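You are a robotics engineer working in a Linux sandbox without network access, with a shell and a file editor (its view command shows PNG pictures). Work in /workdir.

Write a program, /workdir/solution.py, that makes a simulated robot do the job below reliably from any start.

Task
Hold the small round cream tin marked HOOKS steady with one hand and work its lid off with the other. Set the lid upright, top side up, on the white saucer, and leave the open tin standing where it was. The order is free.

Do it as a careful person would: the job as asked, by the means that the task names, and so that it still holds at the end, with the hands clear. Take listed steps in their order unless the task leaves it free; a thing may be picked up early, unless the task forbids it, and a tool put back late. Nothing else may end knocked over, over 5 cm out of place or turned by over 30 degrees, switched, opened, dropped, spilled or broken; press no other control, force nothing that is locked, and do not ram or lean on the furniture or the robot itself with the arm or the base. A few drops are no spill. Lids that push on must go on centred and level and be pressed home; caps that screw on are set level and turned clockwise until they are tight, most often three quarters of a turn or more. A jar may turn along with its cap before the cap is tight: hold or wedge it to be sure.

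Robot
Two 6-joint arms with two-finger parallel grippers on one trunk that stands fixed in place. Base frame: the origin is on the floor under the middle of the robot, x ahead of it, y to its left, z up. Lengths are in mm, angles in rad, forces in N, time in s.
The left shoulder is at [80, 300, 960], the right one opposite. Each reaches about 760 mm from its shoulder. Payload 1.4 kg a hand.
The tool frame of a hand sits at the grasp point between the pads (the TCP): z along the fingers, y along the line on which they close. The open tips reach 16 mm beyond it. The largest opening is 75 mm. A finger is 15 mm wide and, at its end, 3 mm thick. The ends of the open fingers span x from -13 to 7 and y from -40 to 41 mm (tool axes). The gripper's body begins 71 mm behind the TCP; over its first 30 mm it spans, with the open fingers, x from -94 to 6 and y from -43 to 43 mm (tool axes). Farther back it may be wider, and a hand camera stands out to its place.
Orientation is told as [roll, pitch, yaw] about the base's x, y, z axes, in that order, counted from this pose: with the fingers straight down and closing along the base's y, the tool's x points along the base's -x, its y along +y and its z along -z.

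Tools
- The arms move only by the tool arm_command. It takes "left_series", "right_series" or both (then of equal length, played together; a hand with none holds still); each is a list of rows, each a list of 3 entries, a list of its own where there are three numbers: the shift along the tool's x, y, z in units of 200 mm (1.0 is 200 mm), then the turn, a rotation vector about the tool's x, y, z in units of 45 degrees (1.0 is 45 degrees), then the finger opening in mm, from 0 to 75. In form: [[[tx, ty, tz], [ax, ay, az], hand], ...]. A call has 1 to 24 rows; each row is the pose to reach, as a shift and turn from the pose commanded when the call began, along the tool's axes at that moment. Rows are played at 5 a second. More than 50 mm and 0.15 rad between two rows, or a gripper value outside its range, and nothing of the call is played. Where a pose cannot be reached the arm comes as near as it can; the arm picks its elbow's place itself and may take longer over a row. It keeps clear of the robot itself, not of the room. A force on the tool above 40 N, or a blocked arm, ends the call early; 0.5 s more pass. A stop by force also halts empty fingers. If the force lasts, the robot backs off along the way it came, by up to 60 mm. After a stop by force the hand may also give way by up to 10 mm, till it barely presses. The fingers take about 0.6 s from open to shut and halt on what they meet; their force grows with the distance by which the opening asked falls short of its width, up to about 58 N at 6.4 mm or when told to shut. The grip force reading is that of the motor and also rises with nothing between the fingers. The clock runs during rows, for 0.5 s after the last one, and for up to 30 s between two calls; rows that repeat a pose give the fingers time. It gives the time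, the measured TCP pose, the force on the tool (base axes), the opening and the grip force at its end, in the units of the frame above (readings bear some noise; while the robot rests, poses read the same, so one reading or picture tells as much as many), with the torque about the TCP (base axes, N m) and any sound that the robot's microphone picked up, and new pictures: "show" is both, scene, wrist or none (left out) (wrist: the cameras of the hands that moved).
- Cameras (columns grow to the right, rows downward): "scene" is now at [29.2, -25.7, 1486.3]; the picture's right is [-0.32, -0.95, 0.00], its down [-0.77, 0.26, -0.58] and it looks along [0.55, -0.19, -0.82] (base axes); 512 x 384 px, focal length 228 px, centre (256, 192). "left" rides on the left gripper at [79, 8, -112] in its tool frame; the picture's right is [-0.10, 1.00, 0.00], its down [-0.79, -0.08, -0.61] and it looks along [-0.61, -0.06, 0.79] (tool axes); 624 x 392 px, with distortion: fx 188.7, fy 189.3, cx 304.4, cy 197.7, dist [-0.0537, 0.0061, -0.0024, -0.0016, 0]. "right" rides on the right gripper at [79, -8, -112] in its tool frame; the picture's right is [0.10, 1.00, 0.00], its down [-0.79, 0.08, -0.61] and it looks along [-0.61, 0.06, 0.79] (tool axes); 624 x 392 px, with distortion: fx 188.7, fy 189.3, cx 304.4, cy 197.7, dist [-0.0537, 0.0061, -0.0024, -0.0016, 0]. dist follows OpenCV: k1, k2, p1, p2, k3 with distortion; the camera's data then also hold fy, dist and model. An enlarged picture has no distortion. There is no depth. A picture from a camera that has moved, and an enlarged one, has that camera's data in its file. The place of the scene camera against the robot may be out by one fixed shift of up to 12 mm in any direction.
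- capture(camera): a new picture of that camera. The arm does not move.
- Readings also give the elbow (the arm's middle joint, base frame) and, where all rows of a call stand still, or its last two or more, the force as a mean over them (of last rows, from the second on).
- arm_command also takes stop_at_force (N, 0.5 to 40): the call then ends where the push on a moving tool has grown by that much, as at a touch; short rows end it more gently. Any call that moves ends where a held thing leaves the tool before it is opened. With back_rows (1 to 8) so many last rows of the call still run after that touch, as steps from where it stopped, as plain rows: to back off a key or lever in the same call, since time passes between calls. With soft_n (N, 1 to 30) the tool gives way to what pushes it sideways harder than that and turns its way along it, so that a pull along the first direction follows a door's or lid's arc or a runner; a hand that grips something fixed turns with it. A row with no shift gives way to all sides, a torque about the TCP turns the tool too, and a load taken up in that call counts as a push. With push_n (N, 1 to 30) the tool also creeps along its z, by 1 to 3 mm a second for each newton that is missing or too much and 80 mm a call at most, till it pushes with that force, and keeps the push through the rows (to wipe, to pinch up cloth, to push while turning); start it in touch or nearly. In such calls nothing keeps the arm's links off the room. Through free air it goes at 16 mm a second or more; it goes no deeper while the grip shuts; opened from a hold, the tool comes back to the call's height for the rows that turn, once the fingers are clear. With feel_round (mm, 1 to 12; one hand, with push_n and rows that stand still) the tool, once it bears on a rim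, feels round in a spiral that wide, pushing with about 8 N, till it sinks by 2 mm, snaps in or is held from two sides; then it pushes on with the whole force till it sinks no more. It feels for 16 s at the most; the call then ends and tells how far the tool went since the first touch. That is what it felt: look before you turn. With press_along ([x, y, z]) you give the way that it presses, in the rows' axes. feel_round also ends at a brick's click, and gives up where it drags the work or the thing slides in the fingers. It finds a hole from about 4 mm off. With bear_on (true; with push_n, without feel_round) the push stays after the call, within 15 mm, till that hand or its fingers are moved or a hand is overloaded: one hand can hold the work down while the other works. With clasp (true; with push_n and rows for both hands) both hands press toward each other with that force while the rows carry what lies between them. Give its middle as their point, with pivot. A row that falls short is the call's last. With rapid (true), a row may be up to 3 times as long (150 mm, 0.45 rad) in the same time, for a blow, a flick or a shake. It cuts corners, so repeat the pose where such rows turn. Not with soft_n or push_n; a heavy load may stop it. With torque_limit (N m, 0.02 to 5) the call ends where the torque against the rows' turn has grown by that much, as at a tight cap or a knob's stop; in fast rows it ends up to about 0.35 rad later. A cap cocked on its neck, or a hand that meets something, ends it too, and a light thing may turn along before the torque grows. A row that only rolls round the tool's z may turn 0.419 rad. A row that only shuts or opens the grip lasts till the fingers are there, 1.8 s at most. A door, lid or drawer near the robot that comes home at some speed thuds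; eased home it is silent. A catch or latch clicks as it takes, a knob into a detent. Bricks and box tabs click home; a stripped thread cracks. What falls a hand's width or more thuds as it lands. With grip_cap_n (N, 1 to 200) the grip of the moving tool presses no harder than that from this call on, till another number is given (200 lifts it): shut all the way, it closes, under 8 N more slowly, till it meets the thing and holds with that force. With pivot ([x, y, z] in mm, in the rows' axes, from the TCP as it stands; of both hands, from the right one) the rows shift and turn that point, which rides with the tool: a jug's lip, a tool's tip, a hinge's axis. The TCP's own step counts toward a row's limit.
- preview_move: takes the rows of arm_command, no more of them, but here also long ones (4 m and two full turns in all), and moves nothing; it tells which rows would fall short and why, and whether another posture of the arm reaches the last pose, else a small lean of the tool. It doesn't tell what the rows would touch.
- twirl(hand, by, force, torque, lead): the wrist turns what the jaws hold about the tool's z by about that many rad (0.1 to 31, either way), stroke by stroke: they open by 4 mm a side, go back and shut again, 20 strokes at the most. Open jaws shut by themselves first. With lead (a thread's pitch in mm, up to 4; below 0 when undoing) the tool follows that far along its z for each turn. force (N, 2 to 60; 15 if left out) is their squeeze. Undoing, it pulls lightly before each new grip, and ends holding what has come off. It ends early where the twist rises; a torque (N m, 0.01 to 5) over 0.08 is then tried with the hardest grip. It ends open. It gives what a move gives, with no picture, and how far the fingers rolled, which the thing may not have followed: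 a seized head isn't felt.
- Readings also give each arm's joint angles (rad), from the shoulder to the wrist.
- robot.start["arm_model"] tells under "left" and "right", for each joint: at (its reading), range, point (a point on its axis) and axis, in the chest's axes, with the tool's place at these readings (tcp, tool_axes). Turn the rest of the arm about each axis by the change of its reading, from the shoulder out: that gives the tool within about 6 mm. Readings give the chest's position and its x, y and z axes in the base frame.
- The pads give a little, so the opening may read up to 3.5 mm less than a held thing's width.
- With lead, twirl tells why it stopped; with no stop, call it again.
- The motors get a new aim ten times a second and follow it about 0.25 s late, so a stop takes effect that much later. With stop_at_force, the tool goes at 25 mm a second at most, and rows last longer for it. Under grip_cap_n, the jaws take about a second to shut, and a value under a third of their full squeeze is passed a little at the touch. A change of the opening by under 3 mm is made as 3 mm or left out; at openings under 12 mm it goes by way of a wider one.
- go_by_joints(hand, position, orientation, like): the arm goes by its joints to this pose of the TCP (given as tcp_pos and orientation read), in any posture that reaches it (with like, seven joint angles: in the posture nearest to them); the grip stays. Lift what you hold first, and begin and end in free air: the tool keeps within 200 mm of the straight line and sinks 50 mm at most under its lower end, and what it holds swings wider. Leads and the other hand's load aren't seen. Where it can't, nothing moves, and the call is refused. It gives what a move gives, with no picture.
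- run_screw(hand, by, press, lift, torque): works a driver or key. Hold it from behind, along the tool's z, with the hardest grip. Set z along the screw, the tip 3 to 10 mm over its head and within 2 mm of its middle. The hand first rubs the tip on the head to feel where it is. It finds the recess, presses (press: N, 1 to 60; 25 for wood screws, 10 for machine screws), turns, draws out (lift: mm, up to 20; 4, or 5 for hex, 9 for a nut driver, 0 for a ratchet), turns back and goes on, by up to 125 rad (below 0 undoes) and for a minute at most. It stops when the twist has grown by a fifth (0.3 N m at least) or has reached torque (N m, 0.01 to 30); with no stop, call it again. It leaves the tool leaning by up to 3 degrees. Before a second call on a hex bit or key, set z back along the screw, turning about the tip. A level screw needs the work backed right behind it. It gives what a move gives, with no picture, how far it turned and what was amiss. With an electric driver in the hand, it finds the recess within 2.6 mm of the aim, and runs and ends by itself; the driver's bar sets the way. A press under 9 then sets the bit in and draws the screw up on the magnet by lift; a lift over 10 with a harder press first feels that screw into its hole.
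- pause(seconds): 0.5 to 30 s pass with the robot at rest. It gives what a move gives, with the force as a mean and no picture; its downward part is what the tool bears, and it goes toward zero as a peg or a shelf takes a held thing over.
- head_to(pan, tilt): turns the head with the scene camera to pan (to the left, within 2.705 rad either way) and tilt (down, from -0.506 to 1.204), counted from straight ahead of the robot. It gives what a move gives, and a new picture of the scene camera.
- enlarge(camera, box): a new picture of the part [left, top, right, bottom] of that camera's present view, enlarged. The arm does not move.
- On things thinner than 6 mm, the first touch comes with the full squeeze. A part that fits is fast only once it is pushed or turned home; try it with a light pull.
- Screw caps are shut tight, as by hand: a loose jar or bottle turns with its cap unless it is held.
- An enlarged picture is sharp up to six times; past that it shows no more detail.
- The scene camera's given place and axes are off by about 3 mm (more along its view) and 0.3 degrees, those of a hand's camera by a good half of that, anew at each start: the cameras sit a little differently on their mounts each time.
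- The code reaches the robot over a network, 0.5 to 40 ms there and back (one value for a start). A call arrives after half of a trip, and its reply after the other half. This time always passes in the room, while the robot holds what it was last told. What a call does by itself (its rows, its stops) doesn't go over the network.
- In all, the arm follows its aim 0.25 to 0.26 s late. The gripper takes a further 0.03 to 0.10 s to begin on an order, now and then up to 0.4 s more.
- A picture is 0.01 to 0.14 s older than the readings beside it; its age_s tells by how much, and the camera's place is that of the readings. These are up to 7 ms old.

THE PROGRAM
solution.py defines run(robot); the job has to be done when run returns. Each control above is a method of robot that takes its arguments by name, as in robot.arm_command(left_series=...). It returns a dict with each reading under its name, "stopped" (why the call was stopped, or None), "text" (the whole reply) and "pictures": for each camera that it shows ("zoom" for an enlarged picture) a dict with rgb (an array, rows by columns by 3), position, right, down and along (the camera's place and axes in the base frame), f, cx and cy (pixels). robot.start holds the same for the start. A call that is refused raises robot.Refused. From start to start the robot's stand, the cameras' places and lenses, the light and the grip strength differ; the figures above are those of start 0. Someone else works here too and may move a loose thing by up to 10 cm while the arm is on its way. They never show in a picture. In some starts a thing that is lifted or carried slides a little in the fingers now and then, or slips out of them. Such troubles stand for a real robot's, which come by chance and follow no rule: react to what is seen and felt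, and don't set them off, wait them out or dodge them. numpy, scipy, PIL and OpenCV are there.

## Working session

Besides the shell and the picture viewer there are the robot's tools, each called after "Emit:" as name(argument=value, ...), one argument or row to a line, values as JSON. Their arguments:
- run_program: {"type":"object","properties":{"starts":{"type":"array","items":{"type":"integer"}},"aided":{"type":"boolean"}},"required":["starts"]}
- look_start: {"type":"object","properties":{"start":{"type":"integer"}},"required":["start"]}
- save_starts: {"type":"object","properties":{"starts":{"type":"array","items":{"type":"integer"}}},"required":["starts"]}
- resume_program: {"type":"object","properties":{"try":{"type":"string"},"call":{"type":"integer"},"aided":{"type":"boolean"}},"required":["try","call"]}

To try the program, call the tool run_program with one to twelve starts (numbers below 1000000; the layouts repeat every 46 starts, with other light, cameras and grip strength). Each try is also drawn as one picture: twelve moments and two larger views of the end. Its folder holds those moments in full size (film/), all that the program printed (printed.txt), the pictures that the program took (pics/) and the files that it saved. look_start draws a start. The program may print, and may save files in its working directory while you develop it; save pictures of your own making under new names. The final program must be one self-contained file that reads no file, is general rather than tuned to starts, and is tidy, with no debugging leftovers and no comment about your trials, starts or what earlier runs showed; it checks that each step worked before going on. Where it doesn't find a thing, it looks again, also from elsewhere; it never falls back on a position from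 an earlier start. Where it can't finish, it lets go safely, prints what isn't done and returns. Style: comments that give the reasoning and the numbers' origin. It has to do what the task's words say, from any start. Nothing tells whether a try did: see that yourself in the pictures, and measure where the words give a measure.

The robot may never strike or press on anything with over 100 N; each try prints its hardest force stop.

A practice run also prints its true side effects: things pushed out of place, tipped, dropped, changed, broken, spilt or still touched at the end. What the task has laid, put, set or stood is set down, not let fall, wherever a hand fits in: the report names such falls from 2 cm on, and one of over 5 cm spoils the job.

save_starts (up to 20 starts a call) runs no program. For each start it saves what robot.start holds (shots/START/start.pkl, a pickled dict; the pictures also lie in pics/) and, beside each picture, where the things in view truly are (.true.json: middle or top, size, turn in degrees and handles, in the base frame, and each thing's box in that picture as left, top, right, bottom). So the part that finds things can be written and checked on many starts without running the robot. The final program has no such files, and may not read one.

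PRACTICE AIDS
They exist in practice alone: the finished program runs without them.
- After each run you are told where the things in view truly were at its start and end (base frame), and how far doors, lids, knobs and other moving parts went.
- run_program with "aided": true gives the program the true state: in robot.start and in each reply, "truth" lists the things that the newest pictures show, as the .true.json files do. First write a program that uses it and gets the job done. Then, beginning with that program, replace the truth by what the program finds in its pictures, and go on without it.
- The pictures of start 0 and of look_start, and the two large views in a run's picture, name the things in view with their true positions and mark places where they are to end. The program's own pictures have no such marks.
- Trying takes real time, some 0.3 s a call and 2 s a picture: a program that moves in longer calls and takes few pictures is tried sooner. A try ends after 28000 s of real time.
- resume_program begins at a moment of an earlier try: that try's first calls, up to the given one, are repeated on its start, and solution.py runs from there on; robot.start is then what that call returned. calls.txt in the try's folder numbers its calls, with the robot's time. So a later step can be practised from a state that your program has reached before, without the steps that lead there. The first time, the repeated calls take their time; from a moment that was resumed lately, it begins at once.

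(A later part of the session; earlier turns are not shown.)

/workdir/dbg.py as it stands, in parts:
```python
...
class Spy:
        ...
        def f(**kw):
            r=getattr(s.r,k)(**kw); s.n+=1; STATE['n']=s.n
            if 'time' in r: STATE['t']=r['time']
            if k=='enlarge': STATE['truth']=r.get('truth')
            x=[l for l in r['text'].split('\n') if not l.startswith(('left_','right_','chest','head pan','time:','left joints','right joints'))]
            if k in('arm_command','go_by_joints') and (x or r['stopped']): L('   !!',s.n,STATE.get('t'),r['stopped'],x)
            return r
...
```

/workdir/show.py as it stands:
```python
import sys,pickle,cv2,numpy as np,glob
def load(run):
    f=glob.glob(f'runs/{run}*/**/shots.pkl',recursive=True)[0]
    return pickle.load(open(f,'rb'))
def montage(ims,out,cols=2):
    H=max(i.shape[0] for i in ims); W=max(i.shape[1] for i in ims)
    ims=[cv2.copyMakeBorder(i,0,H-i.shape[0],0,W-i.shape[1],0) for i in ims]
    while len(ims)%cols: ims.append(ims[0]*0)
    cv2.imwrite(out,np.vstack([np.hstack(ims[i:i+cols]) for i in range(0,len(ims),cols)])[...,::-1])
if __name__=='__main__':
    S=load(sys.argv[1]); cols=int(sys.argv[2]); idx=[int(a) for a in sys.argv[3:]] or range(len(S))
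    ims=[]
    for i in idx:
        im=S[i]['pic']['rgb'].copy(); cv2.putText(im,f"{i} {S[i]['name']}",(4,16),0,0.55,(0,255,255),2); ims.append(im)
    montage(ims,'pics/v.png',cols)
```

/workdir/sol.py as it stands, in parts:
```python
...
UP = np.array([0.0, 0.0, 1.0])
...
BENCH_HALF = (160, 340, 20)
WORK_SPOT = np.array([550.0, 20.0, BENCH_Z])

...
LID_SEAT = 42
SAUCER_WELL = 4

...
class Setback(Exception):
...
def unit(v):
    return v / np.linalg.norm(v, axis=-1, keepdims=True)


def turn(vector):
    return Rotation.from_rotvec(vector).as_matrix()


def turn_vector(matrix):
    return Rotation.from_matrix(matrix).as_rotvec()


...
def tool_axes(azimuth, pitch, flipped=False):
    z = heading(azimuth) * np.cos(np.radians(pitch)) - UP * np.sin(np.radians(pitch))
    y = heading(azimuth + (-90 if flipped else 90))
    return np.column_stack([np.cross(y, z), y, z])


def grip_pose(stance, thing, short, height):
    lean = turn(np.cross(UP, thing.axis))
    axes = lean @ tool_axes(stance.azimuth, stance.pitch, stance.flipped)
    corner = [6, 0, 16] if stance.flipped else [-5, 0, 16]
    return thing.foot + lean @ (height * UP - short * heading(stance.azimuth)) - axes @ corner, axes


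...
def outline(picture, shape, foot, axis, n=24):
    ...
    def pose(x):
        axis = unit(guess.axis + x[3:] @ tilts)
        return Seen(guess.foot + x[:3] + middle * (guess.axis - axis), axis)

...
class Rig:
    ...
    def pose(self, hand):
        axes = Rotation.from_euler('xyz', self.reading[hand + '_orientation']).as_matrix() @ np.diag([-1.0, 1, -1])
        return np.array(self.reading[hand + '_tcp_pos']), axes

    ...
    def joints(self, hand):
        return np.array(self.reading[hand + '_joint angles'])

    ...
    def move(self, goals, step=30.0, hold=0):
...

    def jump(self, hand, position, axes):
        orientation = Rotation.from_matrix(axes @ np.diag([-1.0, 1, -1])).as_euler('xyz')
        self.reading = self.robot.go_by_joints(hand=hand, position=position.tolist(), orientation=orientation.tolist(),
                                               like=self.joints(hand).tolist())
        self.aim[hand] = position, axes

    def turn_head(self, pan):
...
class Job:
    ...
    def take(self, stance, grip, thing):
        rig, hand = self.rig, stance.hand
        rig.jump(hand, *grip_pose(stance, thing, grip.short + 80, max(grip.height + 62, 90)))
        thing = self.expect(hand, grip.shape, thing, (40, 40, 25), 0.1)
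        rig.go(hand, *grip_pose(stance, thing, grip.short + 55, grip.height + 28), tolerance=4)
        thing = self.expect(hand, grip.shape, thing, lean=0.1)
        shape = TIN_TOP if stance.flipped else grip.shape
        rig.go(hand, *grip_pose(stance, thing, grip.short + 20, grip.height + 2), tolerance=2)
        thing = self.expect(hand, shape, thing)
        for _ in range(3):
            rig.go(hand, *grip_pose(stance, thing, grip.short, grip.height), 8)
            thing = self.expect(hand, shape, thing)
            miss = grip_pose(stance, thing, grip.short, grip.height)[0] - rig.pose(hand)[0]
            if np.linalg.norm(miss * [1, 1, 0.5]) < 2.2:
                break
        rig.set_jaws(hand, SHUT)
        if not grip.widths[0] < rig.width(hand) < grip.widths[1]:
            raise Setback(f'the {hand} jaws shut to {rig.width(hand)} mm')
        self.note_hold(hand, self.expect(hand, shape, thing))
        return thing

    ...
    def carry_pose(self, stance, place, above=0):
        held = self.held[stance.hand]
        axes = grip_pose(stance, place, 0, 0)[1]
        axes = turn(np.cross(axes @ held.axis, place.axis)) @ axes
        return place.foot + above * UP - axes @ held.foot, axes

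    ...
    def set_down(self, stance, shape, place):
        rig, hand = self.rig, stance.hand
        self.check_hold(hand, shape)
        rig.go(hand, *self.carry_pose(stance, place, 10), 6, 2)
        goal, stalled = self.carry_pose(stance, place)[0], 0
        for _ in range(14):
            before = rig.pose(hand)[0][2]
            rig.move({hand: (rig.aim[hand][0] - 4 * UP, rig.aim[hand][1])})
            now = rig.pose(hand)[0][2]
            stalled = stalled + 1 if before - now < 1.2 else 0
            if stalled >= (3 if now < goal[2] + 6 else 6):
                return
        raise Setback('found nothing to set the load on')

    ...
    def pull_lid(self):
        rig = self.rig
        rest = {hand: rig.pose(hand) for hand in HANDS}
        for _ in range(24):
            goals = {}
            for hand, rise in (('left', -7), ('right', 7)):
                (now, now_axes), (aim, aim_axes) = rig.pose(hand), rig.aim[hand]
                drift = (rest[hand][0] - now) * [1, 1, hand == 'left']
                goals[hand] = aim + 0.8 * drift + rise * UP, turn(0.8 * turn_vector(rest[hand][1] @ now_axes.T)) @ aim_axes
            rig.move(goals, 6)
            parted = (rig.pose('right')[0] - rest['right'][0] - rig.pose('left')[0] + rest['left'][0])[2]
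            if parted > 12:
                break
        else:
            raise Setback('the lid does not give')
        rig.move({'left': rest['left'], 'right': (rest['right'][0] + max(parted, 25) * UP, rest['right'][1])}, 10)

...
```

```bash
cd /workdir && sed -n '/^RELEASE/,/Traceback/p' runs/014_start0/log.txt | cut -c1-200
cat > fits.py <<'E'
import sys,pickle,glob
from sol import *
from show import montage
import sol
def draw(s,scale=.7,search=False):
    pic=s['search']['pic'] if search else s['pic']; im=pic['rgb'].copy(); sh=getattr(sol,s['name'])
    for g,c in ((s['guess'],(255,0,255)),(s['seen'],(0,255,255))):
        for u in outline(pic,sh,*g)[0]: cv2.circle(im,tuple(np.round(u-.5).astype(int)),1,c,-1)
    return cv2.resize(im,None,fx=scale,fy=scale,interpolation=cv2.INTER_AREA)
if __name__=='__main__':
    S=pickle.load(open(glob.glob(f'runs/{sys.argv[1]}/shots.pkl')[0],'rb')); idx=[int(a) for a in sys.argv[3:]] or range(len(S)); ims=[]
    for i in idx:
        im=draw(S[i],.65 if len(idx)>4 else 1); cv2.putText(im,f"{i} {S[i]['name']} {S[i]['share']:.2f}",(4,14),0,0.5,(0,255,255),1); ims.append(im)
    montage(ims,'pics/v.png',int(sys.argv[2]))
E
python3 fits.py 014_start0 2 -3 -2 -1 2
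```

```text
RELEASE 36 29.2 []
  jaws 38 r p=[552.1  -3.9 909.4] p-aim=[-1.1  1.   0.2] rot=[0.1 0.  0.2] F=[-1.3 -0.6 -0.1] w=75.0 g=0.0
PARK 40 34.9 []
  jump 41 r p=[ 480.1 -473.3  992.3] p-aim=[ 0.1 -3.3 -7.7] rot=[ 0.2  0.8 -0.1] F=[-4.1  2.3 -3.5] w=75.0 g=0.0
  look 43 scene #8 CLOSED_TIN [561.1  23.5 862.6] ax[ 0.1 -0.2] q=0.78  | tin[554.  23. 886.]y-36t0 saucer[ 630. -200.  868.]y-90t0
  look 45 scene #9 SAUCER [ 623.  -197.3  876.9] ax[-0.3  0.2] q=0.65  | tin[554.  23. 886.]y-36t0 saucer[ 630. -200.  868.]y-90t0
TAKE 45 36.0 [(-90, 52)]
  jump 46 l p=[561.8 124.1 955.5] p-aim=[-1.4 -1.1 -3.4] rot=[ 0.3  0.8 -0.3] F=[11.9 -1.7  1. ] w=75.0 g=0.1
  look 47 left #10 CLOSED_TIN [537.5  29.3 835.9] ax[5.2 1.5] q=0.68  | tin[554.  23. 886.]y-36t0 in lid[554.  23. 908.]y-36t0 saucer[ 630. -200.  868.]y-90t0
  go 48 40.8 n=1 err=[-1.  -3.4 -2.1] [-0.5  0.7 -0.2] l p=[543.3 110.7 889.8] p-aim=[1.  3.4 2.1] rot=[ 0.5 -0.7  0.2] F=[-6.   0.8  1.3] w=75.0 g=0.1
  look 49 left #11 CLOSED_TIN [549.3  24.3 833.3] ax[7.  1.4] q=0.42 NONE | tin[554.  23. 886.]y-36t0 in lid[554.  23. 908.]y-36t0 saucer[ 630. -200.  868.]y-90t0
   xx take the left camera does not see the thing where it should be
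Traceback (most recent call last):
```

View /workdir/pics/v.png

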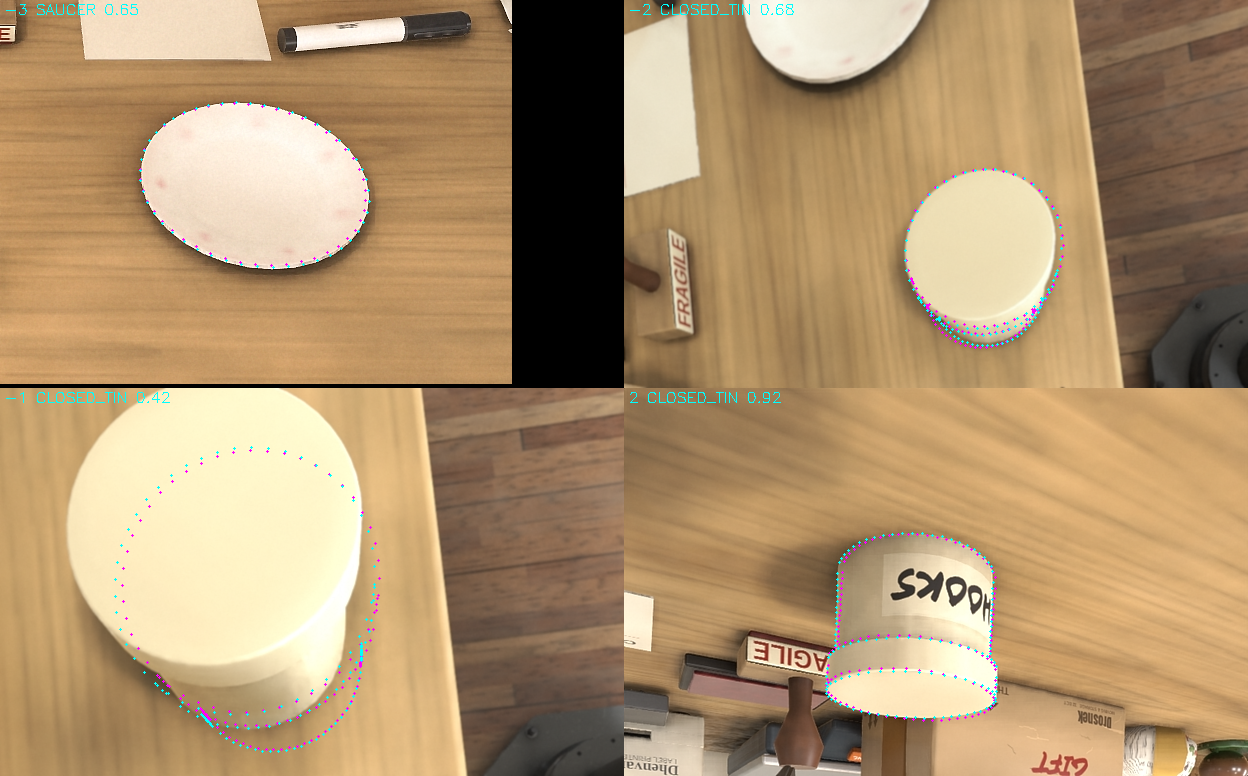

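```bash
cd /workdir && sed -n '/^TAKE/,/^LIFT/p' runs/014_start0/log.txt | cut -c1-150 | head -9; sed -n 40,50p runs/014_start0/calls.txt; python3 - <<'E'
import pickle
S=pickle.load(open('runs/014_start0/shots.pkl','rb'))
for s in (S[2],S[3],S[10],S[11]): print(s['t'],{k:v for k,v in s['pic'].items() if k!='rgb'})
E
```

```text
TAKE 9 3.6 [(26, 37)]
  jump 10 r p=[582.  -43.9 972.9] p-aim=[-0.4  3.9 -2.7] rot=[-0.   0.3  0.4] F=[6.9 3.4 1.9] w=75.0 g=0.0
  look 11 right #2 CLOSED_TIN [675.3  -5.7 854.1] ax[0.3 2.6] q=0.92  | tin[670.   0. 886.]y-90t0 in lid[670.   0. 908.]y-90t0 saucer[ 630. -200.  868
  go 12 8.1 n=1 err=[ 2.6  2.1 -1.5] [-0.4 -0.3 -0. ] r p=[597.6 -40.4 939.2] p-aim=[-2.6 -2.1  1.5] rot=[0.4 0.3 0. ] F=[-5.2 -2.4  1.6] w=75.0 g=0.0
  look 13 right #3 CLOSED_TIN [672.3   1.3 853.6] ax[0.3 2.8] q=0.90  | tin[670.   0. 886.]y-90t0 in lid[670.   0. 908.]y-90t0 saucer[ 630. -200.  868
  go 15 10.4 n=2 err=[-0.7  0.8 -0.7] [-0.1 -0.2 -0.1] r p=[629.3 -18.  911.1] p-aim=[ 1.2 -2.1  5.6] rot=[ 0.6 -0.3  0.1] F=[-3.4 -2.1  0.4] w=75.0 g
  look 16 right #4 CLOSED_TIN [672.2   2.3 855.5] ax[0.2 2.7] q=0.95  | tin[670.   0. 886.]y-90t0 in lid[670.   0. 908.]y-90t0 saucer[ 630. -200.  868
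  go 19 13.3 n=3 err=[-0.5  0.1 -1.3] [-0.1  0.2 -0.1] r p=[646.9  -7.7 911.1] p-aim=[ 1.4 -2.3 -1.8] rot=[0.  0.2 0.1] F=[10.3  4.5  1.3] w=75.0 g=0.
  look 20 right #5 CLOSED_TIN [672.4   3.4 857.4] ax[0.1 2.6] q=0.85  | tin[670.   1. 886.]y-89t0 in lid[670.   1. 908.]y-89t0 saucer[ 630. -200.  868
40 34.9 s arm_command
41 36.0 s go_by_joints
42 36.0 s enlarge
43 36.7 s enlarge
44 36.8 s enlarge
45 37.0 s enlarge
46 38.4 s go_by_joints
47 38.5 s enlarge
48 40.8 s arm_command
49 40.9 s enlarge
6.3 {'position': array([ 460.39859103, -111.65364849,  979.48060047]), 'right': array([-0.4916,  0.8676, -0.0751]), 'down': array([-0.0426,  0.0622,  0.9972]), 'along': array([0.8698, 0.4934, 0.0063]), 'f': 515.6, 'cx': 301.1, 'cy': 466.5, 'age_s': 0.036}
8.1 {'position': array([ 475.21354646, -105.69321033,  949.03579965]), 'right': array([-0.4854,  0.8676, -0.107 ]), 'down': array([-0.0373,  0.1018,  0.9941]), 'along': array([ 0.8734,  0.4866, -0.0171]), 'f': 804.7, 'cx': 301.6, 'cy': 472.0, 'age_s': 0.044}
38.4 {'position': array([ 555.07378138,  129.02093968, 1090.74818612]), 'right': array([-0.9958,  0.0808, -0.0434]), 'down': array([0.0808, 0.9968, 0.0015]), 'along': array([ 0.0434, -0.002 , -0.9991]), 'f': 400.3, 'cx': 330.9, 'cy': 449.0, 'age_s': 0.032}
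40.8 {'position': array([ 545.16418406,  118.30265375, 1025.85828325]), 'right': array([-0.9971,  0.074 ,  0.0183]), 'down': array([ 0.0736,  0.997 , -0.0248]), 'along': array([-0.0201, -0.0234, -0.9995]), 'f': 474.9, 'cx': 309.7, 'cy': 493.0, 'age_s': 0.038}
```

```bash
cd /workdir && python3 - <<'E'
s=open('sol.py').read()
s=s.replace("""        self.reading = self.robot.go_by_joints(hand=hand, position=position.tolist(), orientation=orientation.tolist(),
                                               like=self.joints(hand).tolist())
""","""        self.robot.go_by_joints(hand=hand, position=position.tolist(), orientation=orientation.tolist(),
                                like=self.joints(hand).tolist())
        self.reading = self.robot.pause(seconds=1.0)
""")
open('sol.py','w').write(s)
E
cat sol.py dbg.py > solution.py
```

```text
(no output)
```

Emit:
run_program(
  starts=[0],
  aided=true,
)

```text
start 0: the program ran to its end; ended at 103 s after 112 calls; force stops 0; side effects: none; picture: runs/015_start0/film.png
truly, at the start (base frame, mm): tin middle [670.0, 0.0, 886.0], turned -90.0 degrees; pink-rimmed saucer middle [630.0, -200.0, 868.0], turned -90.0 degrees; marker pen middle [780.0, -310.0, 869.0], turned -82.0 degrees; tin lid middle [670.0, 0.0, 908.0], turned -90.0 degrees; contents card middle [805.0, -170.0, 860.0], turned -90.0 degrees; wrapped bundle middle [830.0, 350.0, 888.0], turned -80.0 degrees; rabbit figurine middle [809.0, 471.0, 910.0], turned 160.0 degrees
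truly, at the end (base frame, mm): tin middle [548.0, 21.0, 886.0], turned -37.0 degrees; tin lid middle [634.0, -203.0, 875.0], turned -107.0 degrees; pink-rimmed saucer middle [630.0, -200.0, 868.0], turned -90.0 degrees; rubber stamp middle [790.0, -20.0, 898.0], turned -90.0 degrees; small parcel middle [832.0, 160.0, 905.0], turned -90.0 degrees; marker pen middle [780.0, -310.0, 869.0], turned -82.0 degrees; contents card middle [805.0, -170.0, 860.0], turned -90.0 degrees; ink pad middle [875.0, -30.0, 866.0], turned -90.0 degrees; wrapped bundle middle [830.0, 350.0, 888.0], turned -80.0 degrees; packing tape roll middle [890.0, -320.0, 884.0], turned -90.0 degrees; hardware pouch middle [850.0, -468.0, 865.0]; rabbit figurine middle [809.0, 471.0, 910.0], turned 160.0 degrees
truly, parts that move: parcel scale tare key slides from 0 (shut) to 3 (open) mm: -0 at the start, -0 to -0 on the way, -0 at the end; label dial turns from 0 (shut) to 180 (open) degrees: 0 at the start, 0 to 0 on the way, 0 at the end; label printer print key slides from 0 (shut) to 3 (open) mm: -0 at the start, -0 to -0 on the way, -0 at the end; label printer switch turns from 0 (shut) to 50 (open) degrees: -0 at the start, -0 to -0 on the way, -0 at the end
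pull calls 8
EXC Setback('a move ended early (out of reach)')
```

```bash
cd /workdir && grep -v '^    mv' runs/015_start0/log.txt | sed 's/saucer\[.*//; s/ F=.* w=/ w=/' | cut -c1-150; python3 fits.py 015_start0 2 -3 -2 -1 10
```

```text
PARK 1 1.3 []
  jump 3 l p=[ 480.1  470.3 1000.8] p-aim=[0.1 0.3 0.8] rot=[ 0.2 -0.   0.2] w=75.0 g=0.0
  jump 5 r p=[ 478.5 -471.1 1001.2] p-aim=[-1.5 -1.1  1.2] rot=[-0.4 -0.1 -0.3] w=75.0 g=0.0
calib left [-0.4 -1.1 -1.3]
calib right [ 0.2 -0.   1.7]
  look 9 scene #0 CLOSED_TIN [677.4  -0.4 863. ] ax[ 0.1 -0.3] q=0.83  | tin[670.   0. 886.]y-90t0 
  look 11 scene #1 SAUCER [ 621.9 -196.9  877.8] ax[-0.4  0.2] q=0.73  | tin[670.   0. 886.]y-90t0 
TAKE 11 6.6 [(26, 37)]
  jump 13 r p=[581.9 -45.2 971.1] p-aim=[-0.6  2.5 -4.5] rot=[-0.1  0.4  0.3] w=75.0 g=0.0
  look 14 right #2 CLOSED_TIN [674.8  -5.  853.7] ax[0.3 2.6] q=0.88  | tin[670.   0. 886.]y-90t0 in lid[670.   0. 908.]y-90t0 
  go 16 13.2 n=2 err=[-0.3  0.2  0.5] [ 0.  -0.   0.2] r p=[600.1 -37.9 936.8] p-aim=[-3.  -3.2  0.9] rot=[ 0.2  0.5 -0.1] w=75.0 g=0.0
  look 17 right #3 CLOSED_TIN [673.1  -0.4 854.2] ax[0.2 2.7] q=0.91  | tin[670.   0. 886.]y-90t0 in lid[670.   0. 908.]y-90t0 
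  go 19 15.5 n=2 err=[-1.   0.1  0.5] [ 0.2 -0.4  0.1] r p=[630.4 -19.1 910.5] p-aim=[ 0.7 -2.   5.2] rot=[ 0.2 -0.3 -0.2] w=75.0 g=0.2
  look 20 right #4 CLOSED_TIN [673.1   0.3 855.5] ax[0.2 2.6] q=0.92  | tin[670.   0. 886.]y-90t0 in lid[670.   0. 908.]y-90t0 
  go 22 17.6 n=2 err=[-0.9 -0.1  0.1] [0. 0. 0.] r p=[648.3  -9.6 909.7] p-aim=[ 1.1 -2.1  5.3] rot=[ 0.2 -0.6 -0.2] w=75.0 g=0.2
  look 23 right #5 CLOSED_TIN [672.8   0.5 856.6] ax[0.2 2.6] q=0.87  | tin[670.   0. 886.]y-90t0 in lid[670.   0. 908.]y-90t0 
  jaws 24 r p=[648.2  -9.3 909.9] p-aim=[ 1.  -1.8  5.5] rot=[ 0.3 -0.5 -0.2] w=70.5 g=57.6
  look 25 right #6 CLOSED_TIN [673.6   0.7 856.8] ax[0.2 2.6] q=0.78  | tin[671.   0. 886.]y-91t0 in lid[671.   0. 908.]y-91t0 
  held right s=12.7 side=0.0 h=46.9 th=37.1 roll=-0.0 w=70.5
LIFT 25 19.6 []
  go 27 22.2 n=2 err=[0.9 0.8 1.9] [ 0.2 -0.4 -0. ] r p=[647.3 -10.1 930. ] p-aim=[-3.7 -2.9 -9.7] rot=[-0.9  1.6  0. ] w=70.5 g=58.5
  go 29 26.2 n=2 err=[-0.8  0.2 -3.7] [ 0.3  0.3 -0.1] r p=[546.   -5.8 936.1] p-aim=[-2.2 -1.5 -2.8] rot=[-1.2  0.5 -0.3] w=70.5 g=57.5
SET_DOWN 29 26.2 [(80, 40)]
  look 30 right #7 CLOSED_TIN [550.2  20.8 882.1] ax[-0.2  2.6] q=0.81  | tin[546.  21. 911.]y-37t2 in lid[546.  21. 934.]y-37t2 
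  held right s=13.5 side=1.1 h=47.0 th=37.4 roll=-0.0 w=70.5
  go 32 28.6 n=2 err=[ 0.5 -0.4  0.8] [ 0.1 -0.2  0. ] r p=[545.6  -6.2 919.8] p-aim=[-4.1  0.2  0.3] rot=[-0.4  0.6 -0. ] w=70.5 g=58.2
RELEASE 38 32.9 []
  jaws 40 r p=[550.5  -3.  909.6] p-aim=[ 0.5 -0.5  0.5] rot=[ 0.1 -0.  -0. ] w=75.0 g=0.0
PARK 42 38.4 []
  jump 44 r p=[ 480.5 -472.   989.8] p-aim=[  0.5  -2.  -10.2] rot=[-0.1  1.2  0. ] w=75.0 g=0.1
  look 46 scene #8 CLOSED_TIN [558.3  23.8 862.5] ax[ 0.1 -0.3] q=0.79  | tin[551.  23. 886.]y-37t0 
  look 48 scene #9 SAUCER [ 621.5 -196.8  878.1] ax[-0.5  0.2] q=0.77  | tin[551.  23. 886.]y-37t0 
TAKE 48 41.1 [(-90, 52)]
  jump 50 l p=[560.4 124.3 963.8] p-aim=[ 0.1 -1.2  4.9] rot=[ 0.1 -0.7 -0.2] w=75.0 g=0.1
  look 51 left #10 CLOSED_TIN [552.1  25.3 850.9] ax[ 4.2 -1.2] q=0.94  | tin[551.  23. 886.]y-37t0 in lid[551.  23. 908.]y-37t0 
  go 52 46.9 n=1 err=[-0.5 -1.5 -6.1] [ 0.5  0.7 -0.2] l p=[556.6 102.3 912.3] p-aim=[0.5 1.5 6.1] rot=[-0.5 -0.7  0.2] w=75.0 g=0.0
  look 53 left #11 CLOSED_TIN [553.5  22.1 850.1] ax[ 4.2 -1.7] q=0.86  | tin[551.  23. 886.]y-37t0 in lid[551.  23. 908.]y-37t0 
  go 55 49.1 n=2 err=[ 0.2 -0.6  3.1] [-0.2 -0.2  0.1] l p=[555.3  63.4 876. ] p-aim=[1.2 1.7 6.6] rot=[-0.6 -0.6  0.1] w=75.0 g=0.0
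  look 56 left #12 TIN_TOP [555.   21.3 851.2] ax[ 4.2 -1.8] q=0.94  | tin[551.  23. 886.]y-37t0 in lid[551.  23. 908.]y-37t0 
  go 62 54.3 n=6 err=[ 0.5 -0.1  1.8] [-0.   0.   0.1] l p=[556.4  42.2 875.9] p-aim=[-0.7  1.2 -5.3] rot=[-0.1  0.5 -0. ] w=75.0 g=0.0
  look 63 left #13 TIN_TOP [555.1  22.1 852.4] ax[ 4.1 -1.8] q=0.79  | tin[551.  23. 886.]y-37t0 in lid[551.  23. 908.]y-37t0 
  jaws 64 l p=[556.1  42.3 875.8] p-aim=[-1.   1.3 -5.4] rot=[-0.1  0.7 -0. ] w=64.8 g=57.7
  look 65 left #14 TIN_TOP [552.9  22.  852.7] ax[ 4.1 -1.9] q=0.77  | tin[549.  23. 886.]y-37t0 in lid[549.  23. 908.]y-37t0 
  held left s=6.5 side=-1.4 h=13.7 th=51.9 roll=0.1 w=64.8
TAKE 65 56.2 [(80, 40)]
  jump 67 r p=[540.7 -82.1 981.1] p-aim=[-0.7  0.8  4.6] rot=[ 0.  -0.3  0.1] w=75.0 g=0.0
  look 68 right #15 CLOSED_TIN [551.6  23.2 852.9] ax[-0.9  1.1] q=0.77  | tin[549.  23. 886.]y-37t0 in lid[549.  23. 908.]y-37t0 
  go 69 61.0 n=1 err=[0.1 1.6 4.1] [-0.  -0.6  0.1] r p=[535.7 -59.  932.6] p-aim=[-0.1 -1.6 -4.1] rot=[ 0.   0.6 -0.1] w=75.0 g=0.0
  look 70 right #16 CLOSED_TIN [549.9  25.9 853.7] ax[-0.6  1.6] q=0.87  | tin[549.  23. 886.]y-37t0 in lid[549.  23. 908.]y-37t0 
  go 73 64.0 n=3 err=[ 0.5 -1.   2.1] [ 0.2 -0.2  0. ] r p=[540.4 -19.2 909.3] p-aim=[ 0.9 -0.3 -3.7] rot=[0.1 0.4 0.1] w=75.0 g=0.1
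  look 74 right #17 CLOSED_TIN [551.4  26.7 855.9] ax[-0.8  1.5] q=0.82  | tin[549.  23. 886.]y-37t0 in lid[549.  23. 908.]y-37t0 
  go 77 66.9 n=3 err=[-0.2 -0.8 -0.1] [-0.  -0.1  0.3] r p=[545.9   0.8 911. ] p-aim=[ 0.8 -1.5  6. ] rot=[ 0.3 -0.6 -0.1] w=75.0 g=0.0
  look 78 right #18 CLOSED_TIN [551.9  26.4 856. ] ax[-0.8  1.4] q=0.72  | tin[549.  23. 886.]y-37t0 in lid[549.  23. 908.]y-37t0 
  jaws 79 r p=[546.4   0.6 911.2] p-aim=[ 1.3 -1.7  6.2] rot=[ 0.2 -0.8 -0.2] w=71.2 g=57.8
  look 80 right #19 CLOSED_TIN [551.3  26.6 856.2] ax[-0.8  1.4] q=0.77  | tin[549.  23. 886.]y-37t0 in lid[549.  23. 908.]y-37t0 
  held right s=12.2 side=0.9 h=47.9 th=40.2 roll=-0.1 w=71.2
PULL_LID 80 68.8 []
   !! 87 76.0 None ['heard: pop']
  look 89 right #20 LID [551.5  26.5 926.5] ax[-1.4 -0.5] q=0.59  | tin[548.  22. 886.]y-37t0 in lid[548.  23. 936.]y-37t2 
  held right s=11.9 side=-0.3 h=6.0 th=41.8 roll=0.2 w=71.0
LAY_LID 90 79.5 []
  go 92 83.3 n=2 err=[1.4 0.4 2.4] [ 0.1 -0.4  0.3] r p=[ 610.  -206.8  908.2] p-aim=[-5.   1.3 -0.7] rot=[-0.2  0.6  0.5] w=71.0 g=56.9
  look 94 right #21 SAUCER [ 629.4 -204.5  856.6] ax[-0.7  1.7] q=0.62  | tin[548.  22. 886.]y-37t0 in lid[ 633. -202.  907.]y-106t2 
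  go 96 85.5 n=2 err=[-0.  -0.1 -0.2] [-0.1 -0.   0. ] r p=[ 602.4 -208.2  909.5] p-aim=[ -2.6   0.5 -10.5] rot=[-0.1  1.5  0.1] w=71.0 g=57.8
  look 97 right #22 SAUCER [ 630.1 -203.2  856.4] ax[-0.6  2.4] q=0.73  | tin[548.  22. 886.]y-37t0 in lid[ 625. -203.  908.]y-106t2 
SET_DOWN 97 85.5 [(10, 40)]
  look 98 right #23 LID [ 629.6 -203.7  896.8] ax[-0.3  1.5] q=0.65  | tin[548.  22. 886.]y-37t0 in lid[ 625. -203.  908.]y-106t2 
  held right s=12.3 side=0.3 h=5.9 th=41.4 roll=-0.0 w=71.0
  go 100 88.6 n=2 err=[0.5 0.4 1.1] [ 0.1 -0.1 -0. ] r p=[ 602.3 -208.   881.9] p-aim=[ 0.5 -0.6  5. ] rot=[ 0.3 -0.2  0.1] w=71.0 g=57.5
RELEASE 104 91.5 []
  jaws 106 r p=[ 610.8 -206.7  880.2] p-aim=[ 1.1 -0.6  1.2] rot=[ 0.1 -0.3 -0.1] w=75.0 g=0.0
RELEASE 108 97.2 []
  jaws 110 l p=[555.   41.8 874.2] p-aim=[-0.2  0.  -1.2] rot=[-0.2  0.1 -0. ] w=74.5 g=0.1
   !! 112 102.5 None ['left hand out of reach, approached as far as the arm can: row 4 (row 4: joint 4 at its end (1 is at the shoulder); short by 15.
   xx move a move ended early (out of reach)
   xx release a move ended early (out of reach)
Traceback (most recent call last):
  File "solution.py", line 592, in run
    try: _run(Spy(robot))
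         ~~~~^^^^^^^^^^^^
  File "solution.py", line 533, in run
    Job(robot).run()
    ~~~~~~~~~~~~~~^^
  File "solution.py", line 523, in run
    self.release('left')
    ~~~~~~~~~~~~^^^^^^^^
  File "solution.py", line 562, in g
    try: r=f(*a,**k)
           ~^^^^^^^^
  File "solution.py", line 466, in release
    rig.move({hand: (position + 80 * back + 65 * UP, axes)}, 20)
    ~~~~~~~~^^^^^^^^^^^^^^^^^^^^^^^^^^^^^^^^^^^^^^^^^^^^^^^^^^^^
  File "solution.py", line 562, in g
    try: r=f(*a,**k)
           ~^^^^^^^^
  File "solution.py", line 294, in move
    raise Setback(f"a move ended early ({self.reading['stopped'] or 'out of reach'})")
<run_path>.Setback: a move ended early (out of reach)
```

```bash
cd /workdir && sed -n '/^PULL_LID/,/^RELEASE/p' runs/015_start0/log.txt | grep '^    mv' | sed 's/ g=[0-9.]*//g'| cut -c1-230; python3 fits.py 015_start0 3 15 18 20 21 22 23
```

```text
    mv 81 l p=[555.8  42.4 875.9] p-aim=[-1.3  1.4  1.7] rot=[-0.2  0.7 -0.1] F=[ 6.9 -1.1  2.2] w=64.8 | r p=[546.6   0.2 912.1] p-aim=[ 1.5 -2.1  0.1] rot=[ 0.  -0.7 -0.1] F=[5.2 0.8 2.1] w=71.2
    mv 82 l p=[554.9  39.5 875.8] p-aim=[-2.2 -1.6  8.5] rot=[-1.6  0.7  0. ] F=[14.3  0.   3.1] w=64.5 | r p=[546.2  -1.5 912.5] p-aim=[ 1.3 -4.1 -6.5] rot=[-0.8 -0.5  0. ] F=[-11.8  -5.2  -3.3] w=71.2
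    mv 83 l p=[554.9  39.7 876.1] p-aim=[-2.9 -3.8 15.5] rot=[-2.3  1.1  0.2] F=[-4.9  0.7  2.1] w=64.5 | r p=[545.7  -1.8 914.6] p-aim=[  0.6  -6.1 -11.4] rot=[-1.9 -0.   0.1] F=[ 6.5  2.1 -1.9] w=71.2
    mv 84 l p=[555.4  40.4 874.6] p-aim=[-3.2 -5.3 21. ] rot=[-3.2  1.2  0.4] F=[-1.   0.6  4.2] w=64.5 | r p=[546.   -2.3 913.4] p-aim=[  0.4  -8.5 -19.6] rot=[-3.   0.4  0.2] F=[-0.2 -0.7 -4.9] w=71.2
    mv 85 l p=[555.4  40.7 874.3] p-aim=[-3.5 -6.7 26.5] rot=[-4.1  1.3  0.6] F=[3.4 0.8 4.8] w=64.5 | r p=[546.   -2.  913.8] p-aim=[  0.1 -10.6 -26.2] rot=[-4.   0.7  0.2] F=[-3.  -2.4 -5.6] w=71.2
    mv 86 l p=[555.6  40.3 873.5] p-aim=[-3.6 -8.6 31.3] rot=[-4.9  1.4  0.7] F=[-2.5  0.3  6.4] w=64.5 | r p=[546.1  -2.2 913.9] p-aim=[ -0.2 -12.8 -33.1] rot=[-4.8  1.1 -0.1] F=[ 2.9  0.1 -4.5] w=71.2
    mv 87 l p=[556.8  41.2 873.4] p-aim=[-2.6 -9.4 36.1] rot=[-5.6  0.7  0.3] F=[-6.1  0.4  4.2] w=64.5 | r p=[545.9   0.7 928. ] p-aim=[ -0.6 -12.2 -26. ] rot=[-3.8  1.9 -1.1] F=[ 2.6  0.7 -2.7] w=71.0
    mv 88 l p=[555.   41.3 875.7] p-aim=[-0.8 -1.2 -0.4] rot=[-0.9  0.1 -0.3] F=[ 1.6  0.2 -0.3] w=64.5 | r p=[546.   -0.3 939. ] p-aim=[-0.4 -0.9  2.8] rot=[ 0.3 -0.1 -0. ] F=[-7.2 -2.6 -1.9] w=71.0
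    mv 99 r p=[ 603.5 -207.6  888.8] p-aim=[ 0.7 -0.   5.8] rot=[ 0.4 -0.3  0. ] F=[3.5 0.4 1.4] w=71.0
    mv 100 r p=[ 602.3 -208.   881.9] p-aim=[ 0.5 -0.6  5. ] rot=[ 0.3 -0.2  0.1] F=[ 0.8 -0.4  1.4] w=71.0
    mv 101 r p=[ 604.2 -207.4  881. ] p-aim=[ 2.4 -0.   8.1] rot=[ 0.4 -0.8  0.1] F=[ 1.7 -1.2  2.6] w=71.0
    mv 102 r p=[ 606.1 -206.8  880.4] p-aim=[ 4.3  0.6 11.5] rot=[ 0.5 -1.4  0.2] F=[ 0.8 -0.2  2.1] w=71.0
    mv 103 r p=[ 608.1 -206.5  879.8] p-aim=[ 6.3  0.9 14.9] rot=[ 0.6 -2.   0.2] F=[1.3 0.4 3.1] w=71.0
    mv 104 r p=[ 609.7 -206.1  879. ] p-aim=[ 7.9  1.3 18.1] rot=[ 0.7 -2.6  0.1] F=[ 0.2 -1.3  3.5] w=71.0
```

View /workdir/pics/v.png

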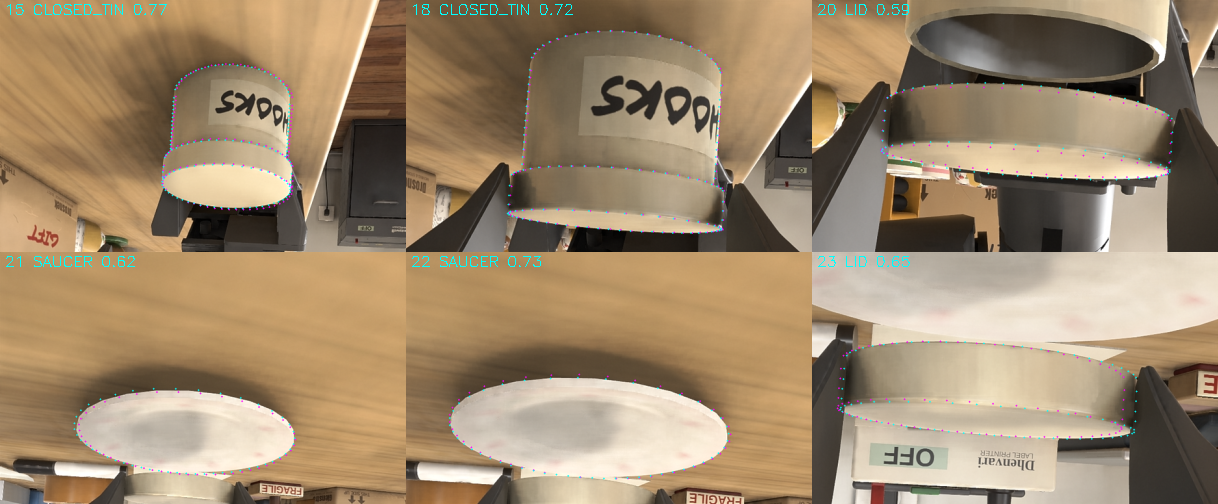

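View /workdir/runs/015_start0/film.png

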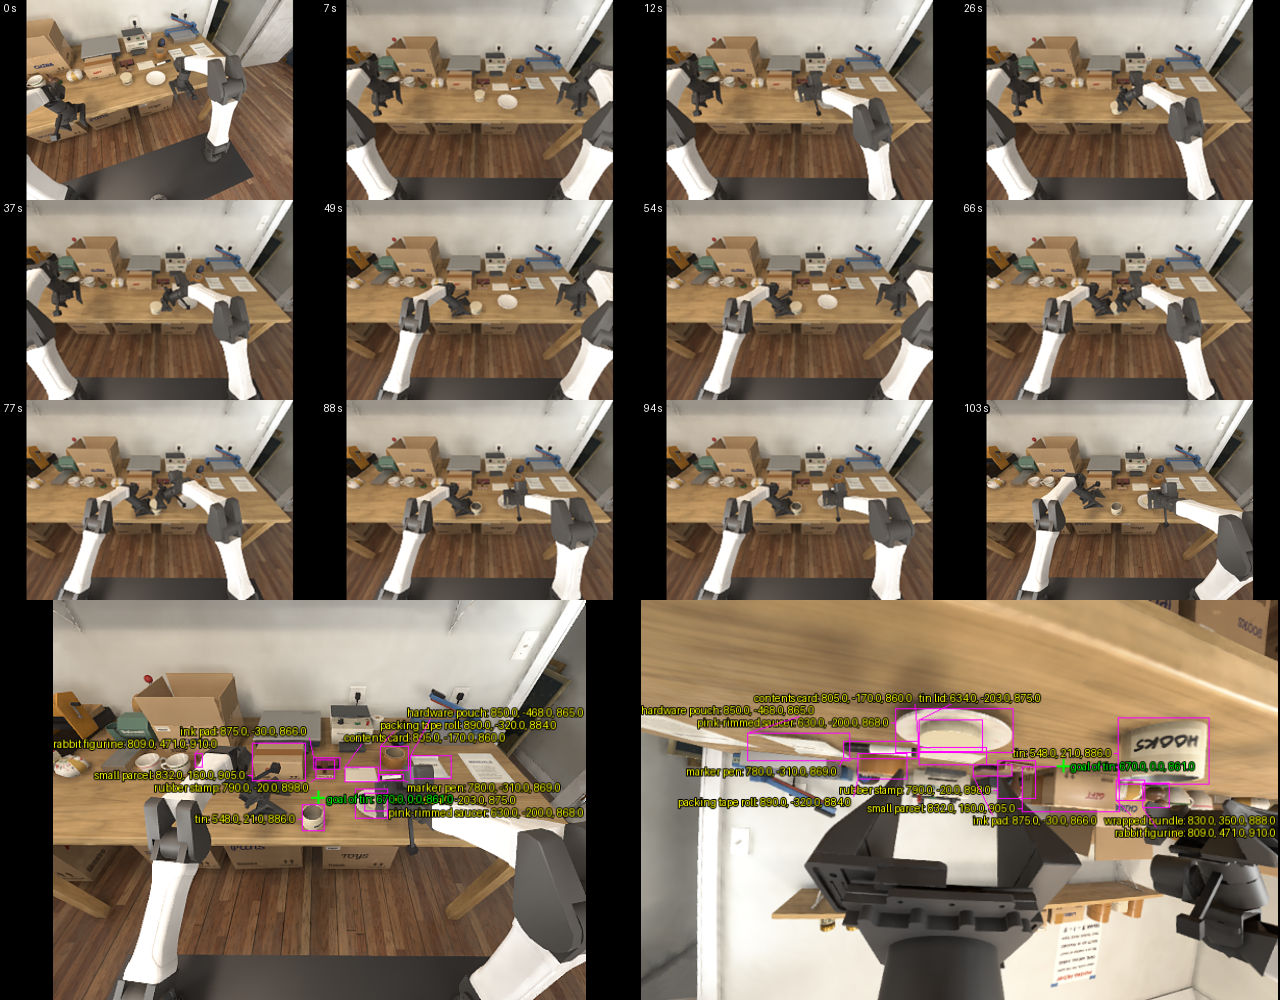

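```bash
cd /workdir && python3 - <<'E'
s=open('sol.py').read()
s=s.replace("WORK_SPOT = np.array([550.0, 20.0","WORK_SPOT = np.array([545.0, 20.0").replace("SAUCER_WELL = 4","SAUCER_WELL = 10")
s=s.replace("rig.jump(hand, *grip_pose(stance, thing, grip.short + 80, max(grip.height + 62, 90)))",
"rig.jump(hand, *grip_pose(stance._replace(pitch=min(stance.pitch, 44)), thing, grip.short + 80, max(grip.height + 62, 90)))")
s=s.replace("""    def jump(self""","""    def strain(self, rises, rest):
        goals = {}
        for hand, rise in rises.items():
            (now, now_axes), (aim, aim_axes) = self.pose(hand), self.aim[hand]
            drift = (rest[hand][0] - now) * [1, 1, 0]
            goals[hand] = aim + 0.8 * drift + rise * UP, turn(0.8 * turn_vector(rest[hand][1] @ now_axes.T)) @ aim_axes
        self.move(goals, 8)

    def jump(self""")
s=s.replace("""        goal, stalled = self.carry_pose(stance, place)[0], 0""","""        goal, stalled = self.carry_pose(stance, place), 0""")
s=s.replace("""            rig.move({hand: (rig.aim[hand][0] - 4 * UP, rig.aim[hand][1])})""","""            rig.strain({hand: -4}, {hand: goal})""")
s=s.replace("now < goal[2] + 6","now < goal[0][2] + 6")
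a=s.index("            goals = {}\n            for hand, rise in (('left'"); b=s.index("            parted =")
s=s[:a]+"            rig.strain({'left': -7, 'right': 7}, rest)\n"+s[b:]
s=s.replace("""        rig.move({hand: (position + 80 * back + 65 * UP, axes)}, 20)""","""        flatter = turn(max(0, -axes[2, 2] - 0.68) * 1.5 * np.cross(UP, back))
        rig.move({hand: (position + 80 * back + 65 * UP, flatter @ axes)}, 20)""")
open('sol.py','w').write(s)
E
cat sol.py dbg.py > solution.py; python3 -c "
from sol import *
a=tool_axes(-90,56,True); back=-unit(a[:,2]*[1,1,0]); f=turn(max(0,-a[2,2]-.68)*1.5*np.cross(UP,back))@a; print(np.degrees(np.arcsin(-f[2,2])))"
```

```text
43.19116415558199
```

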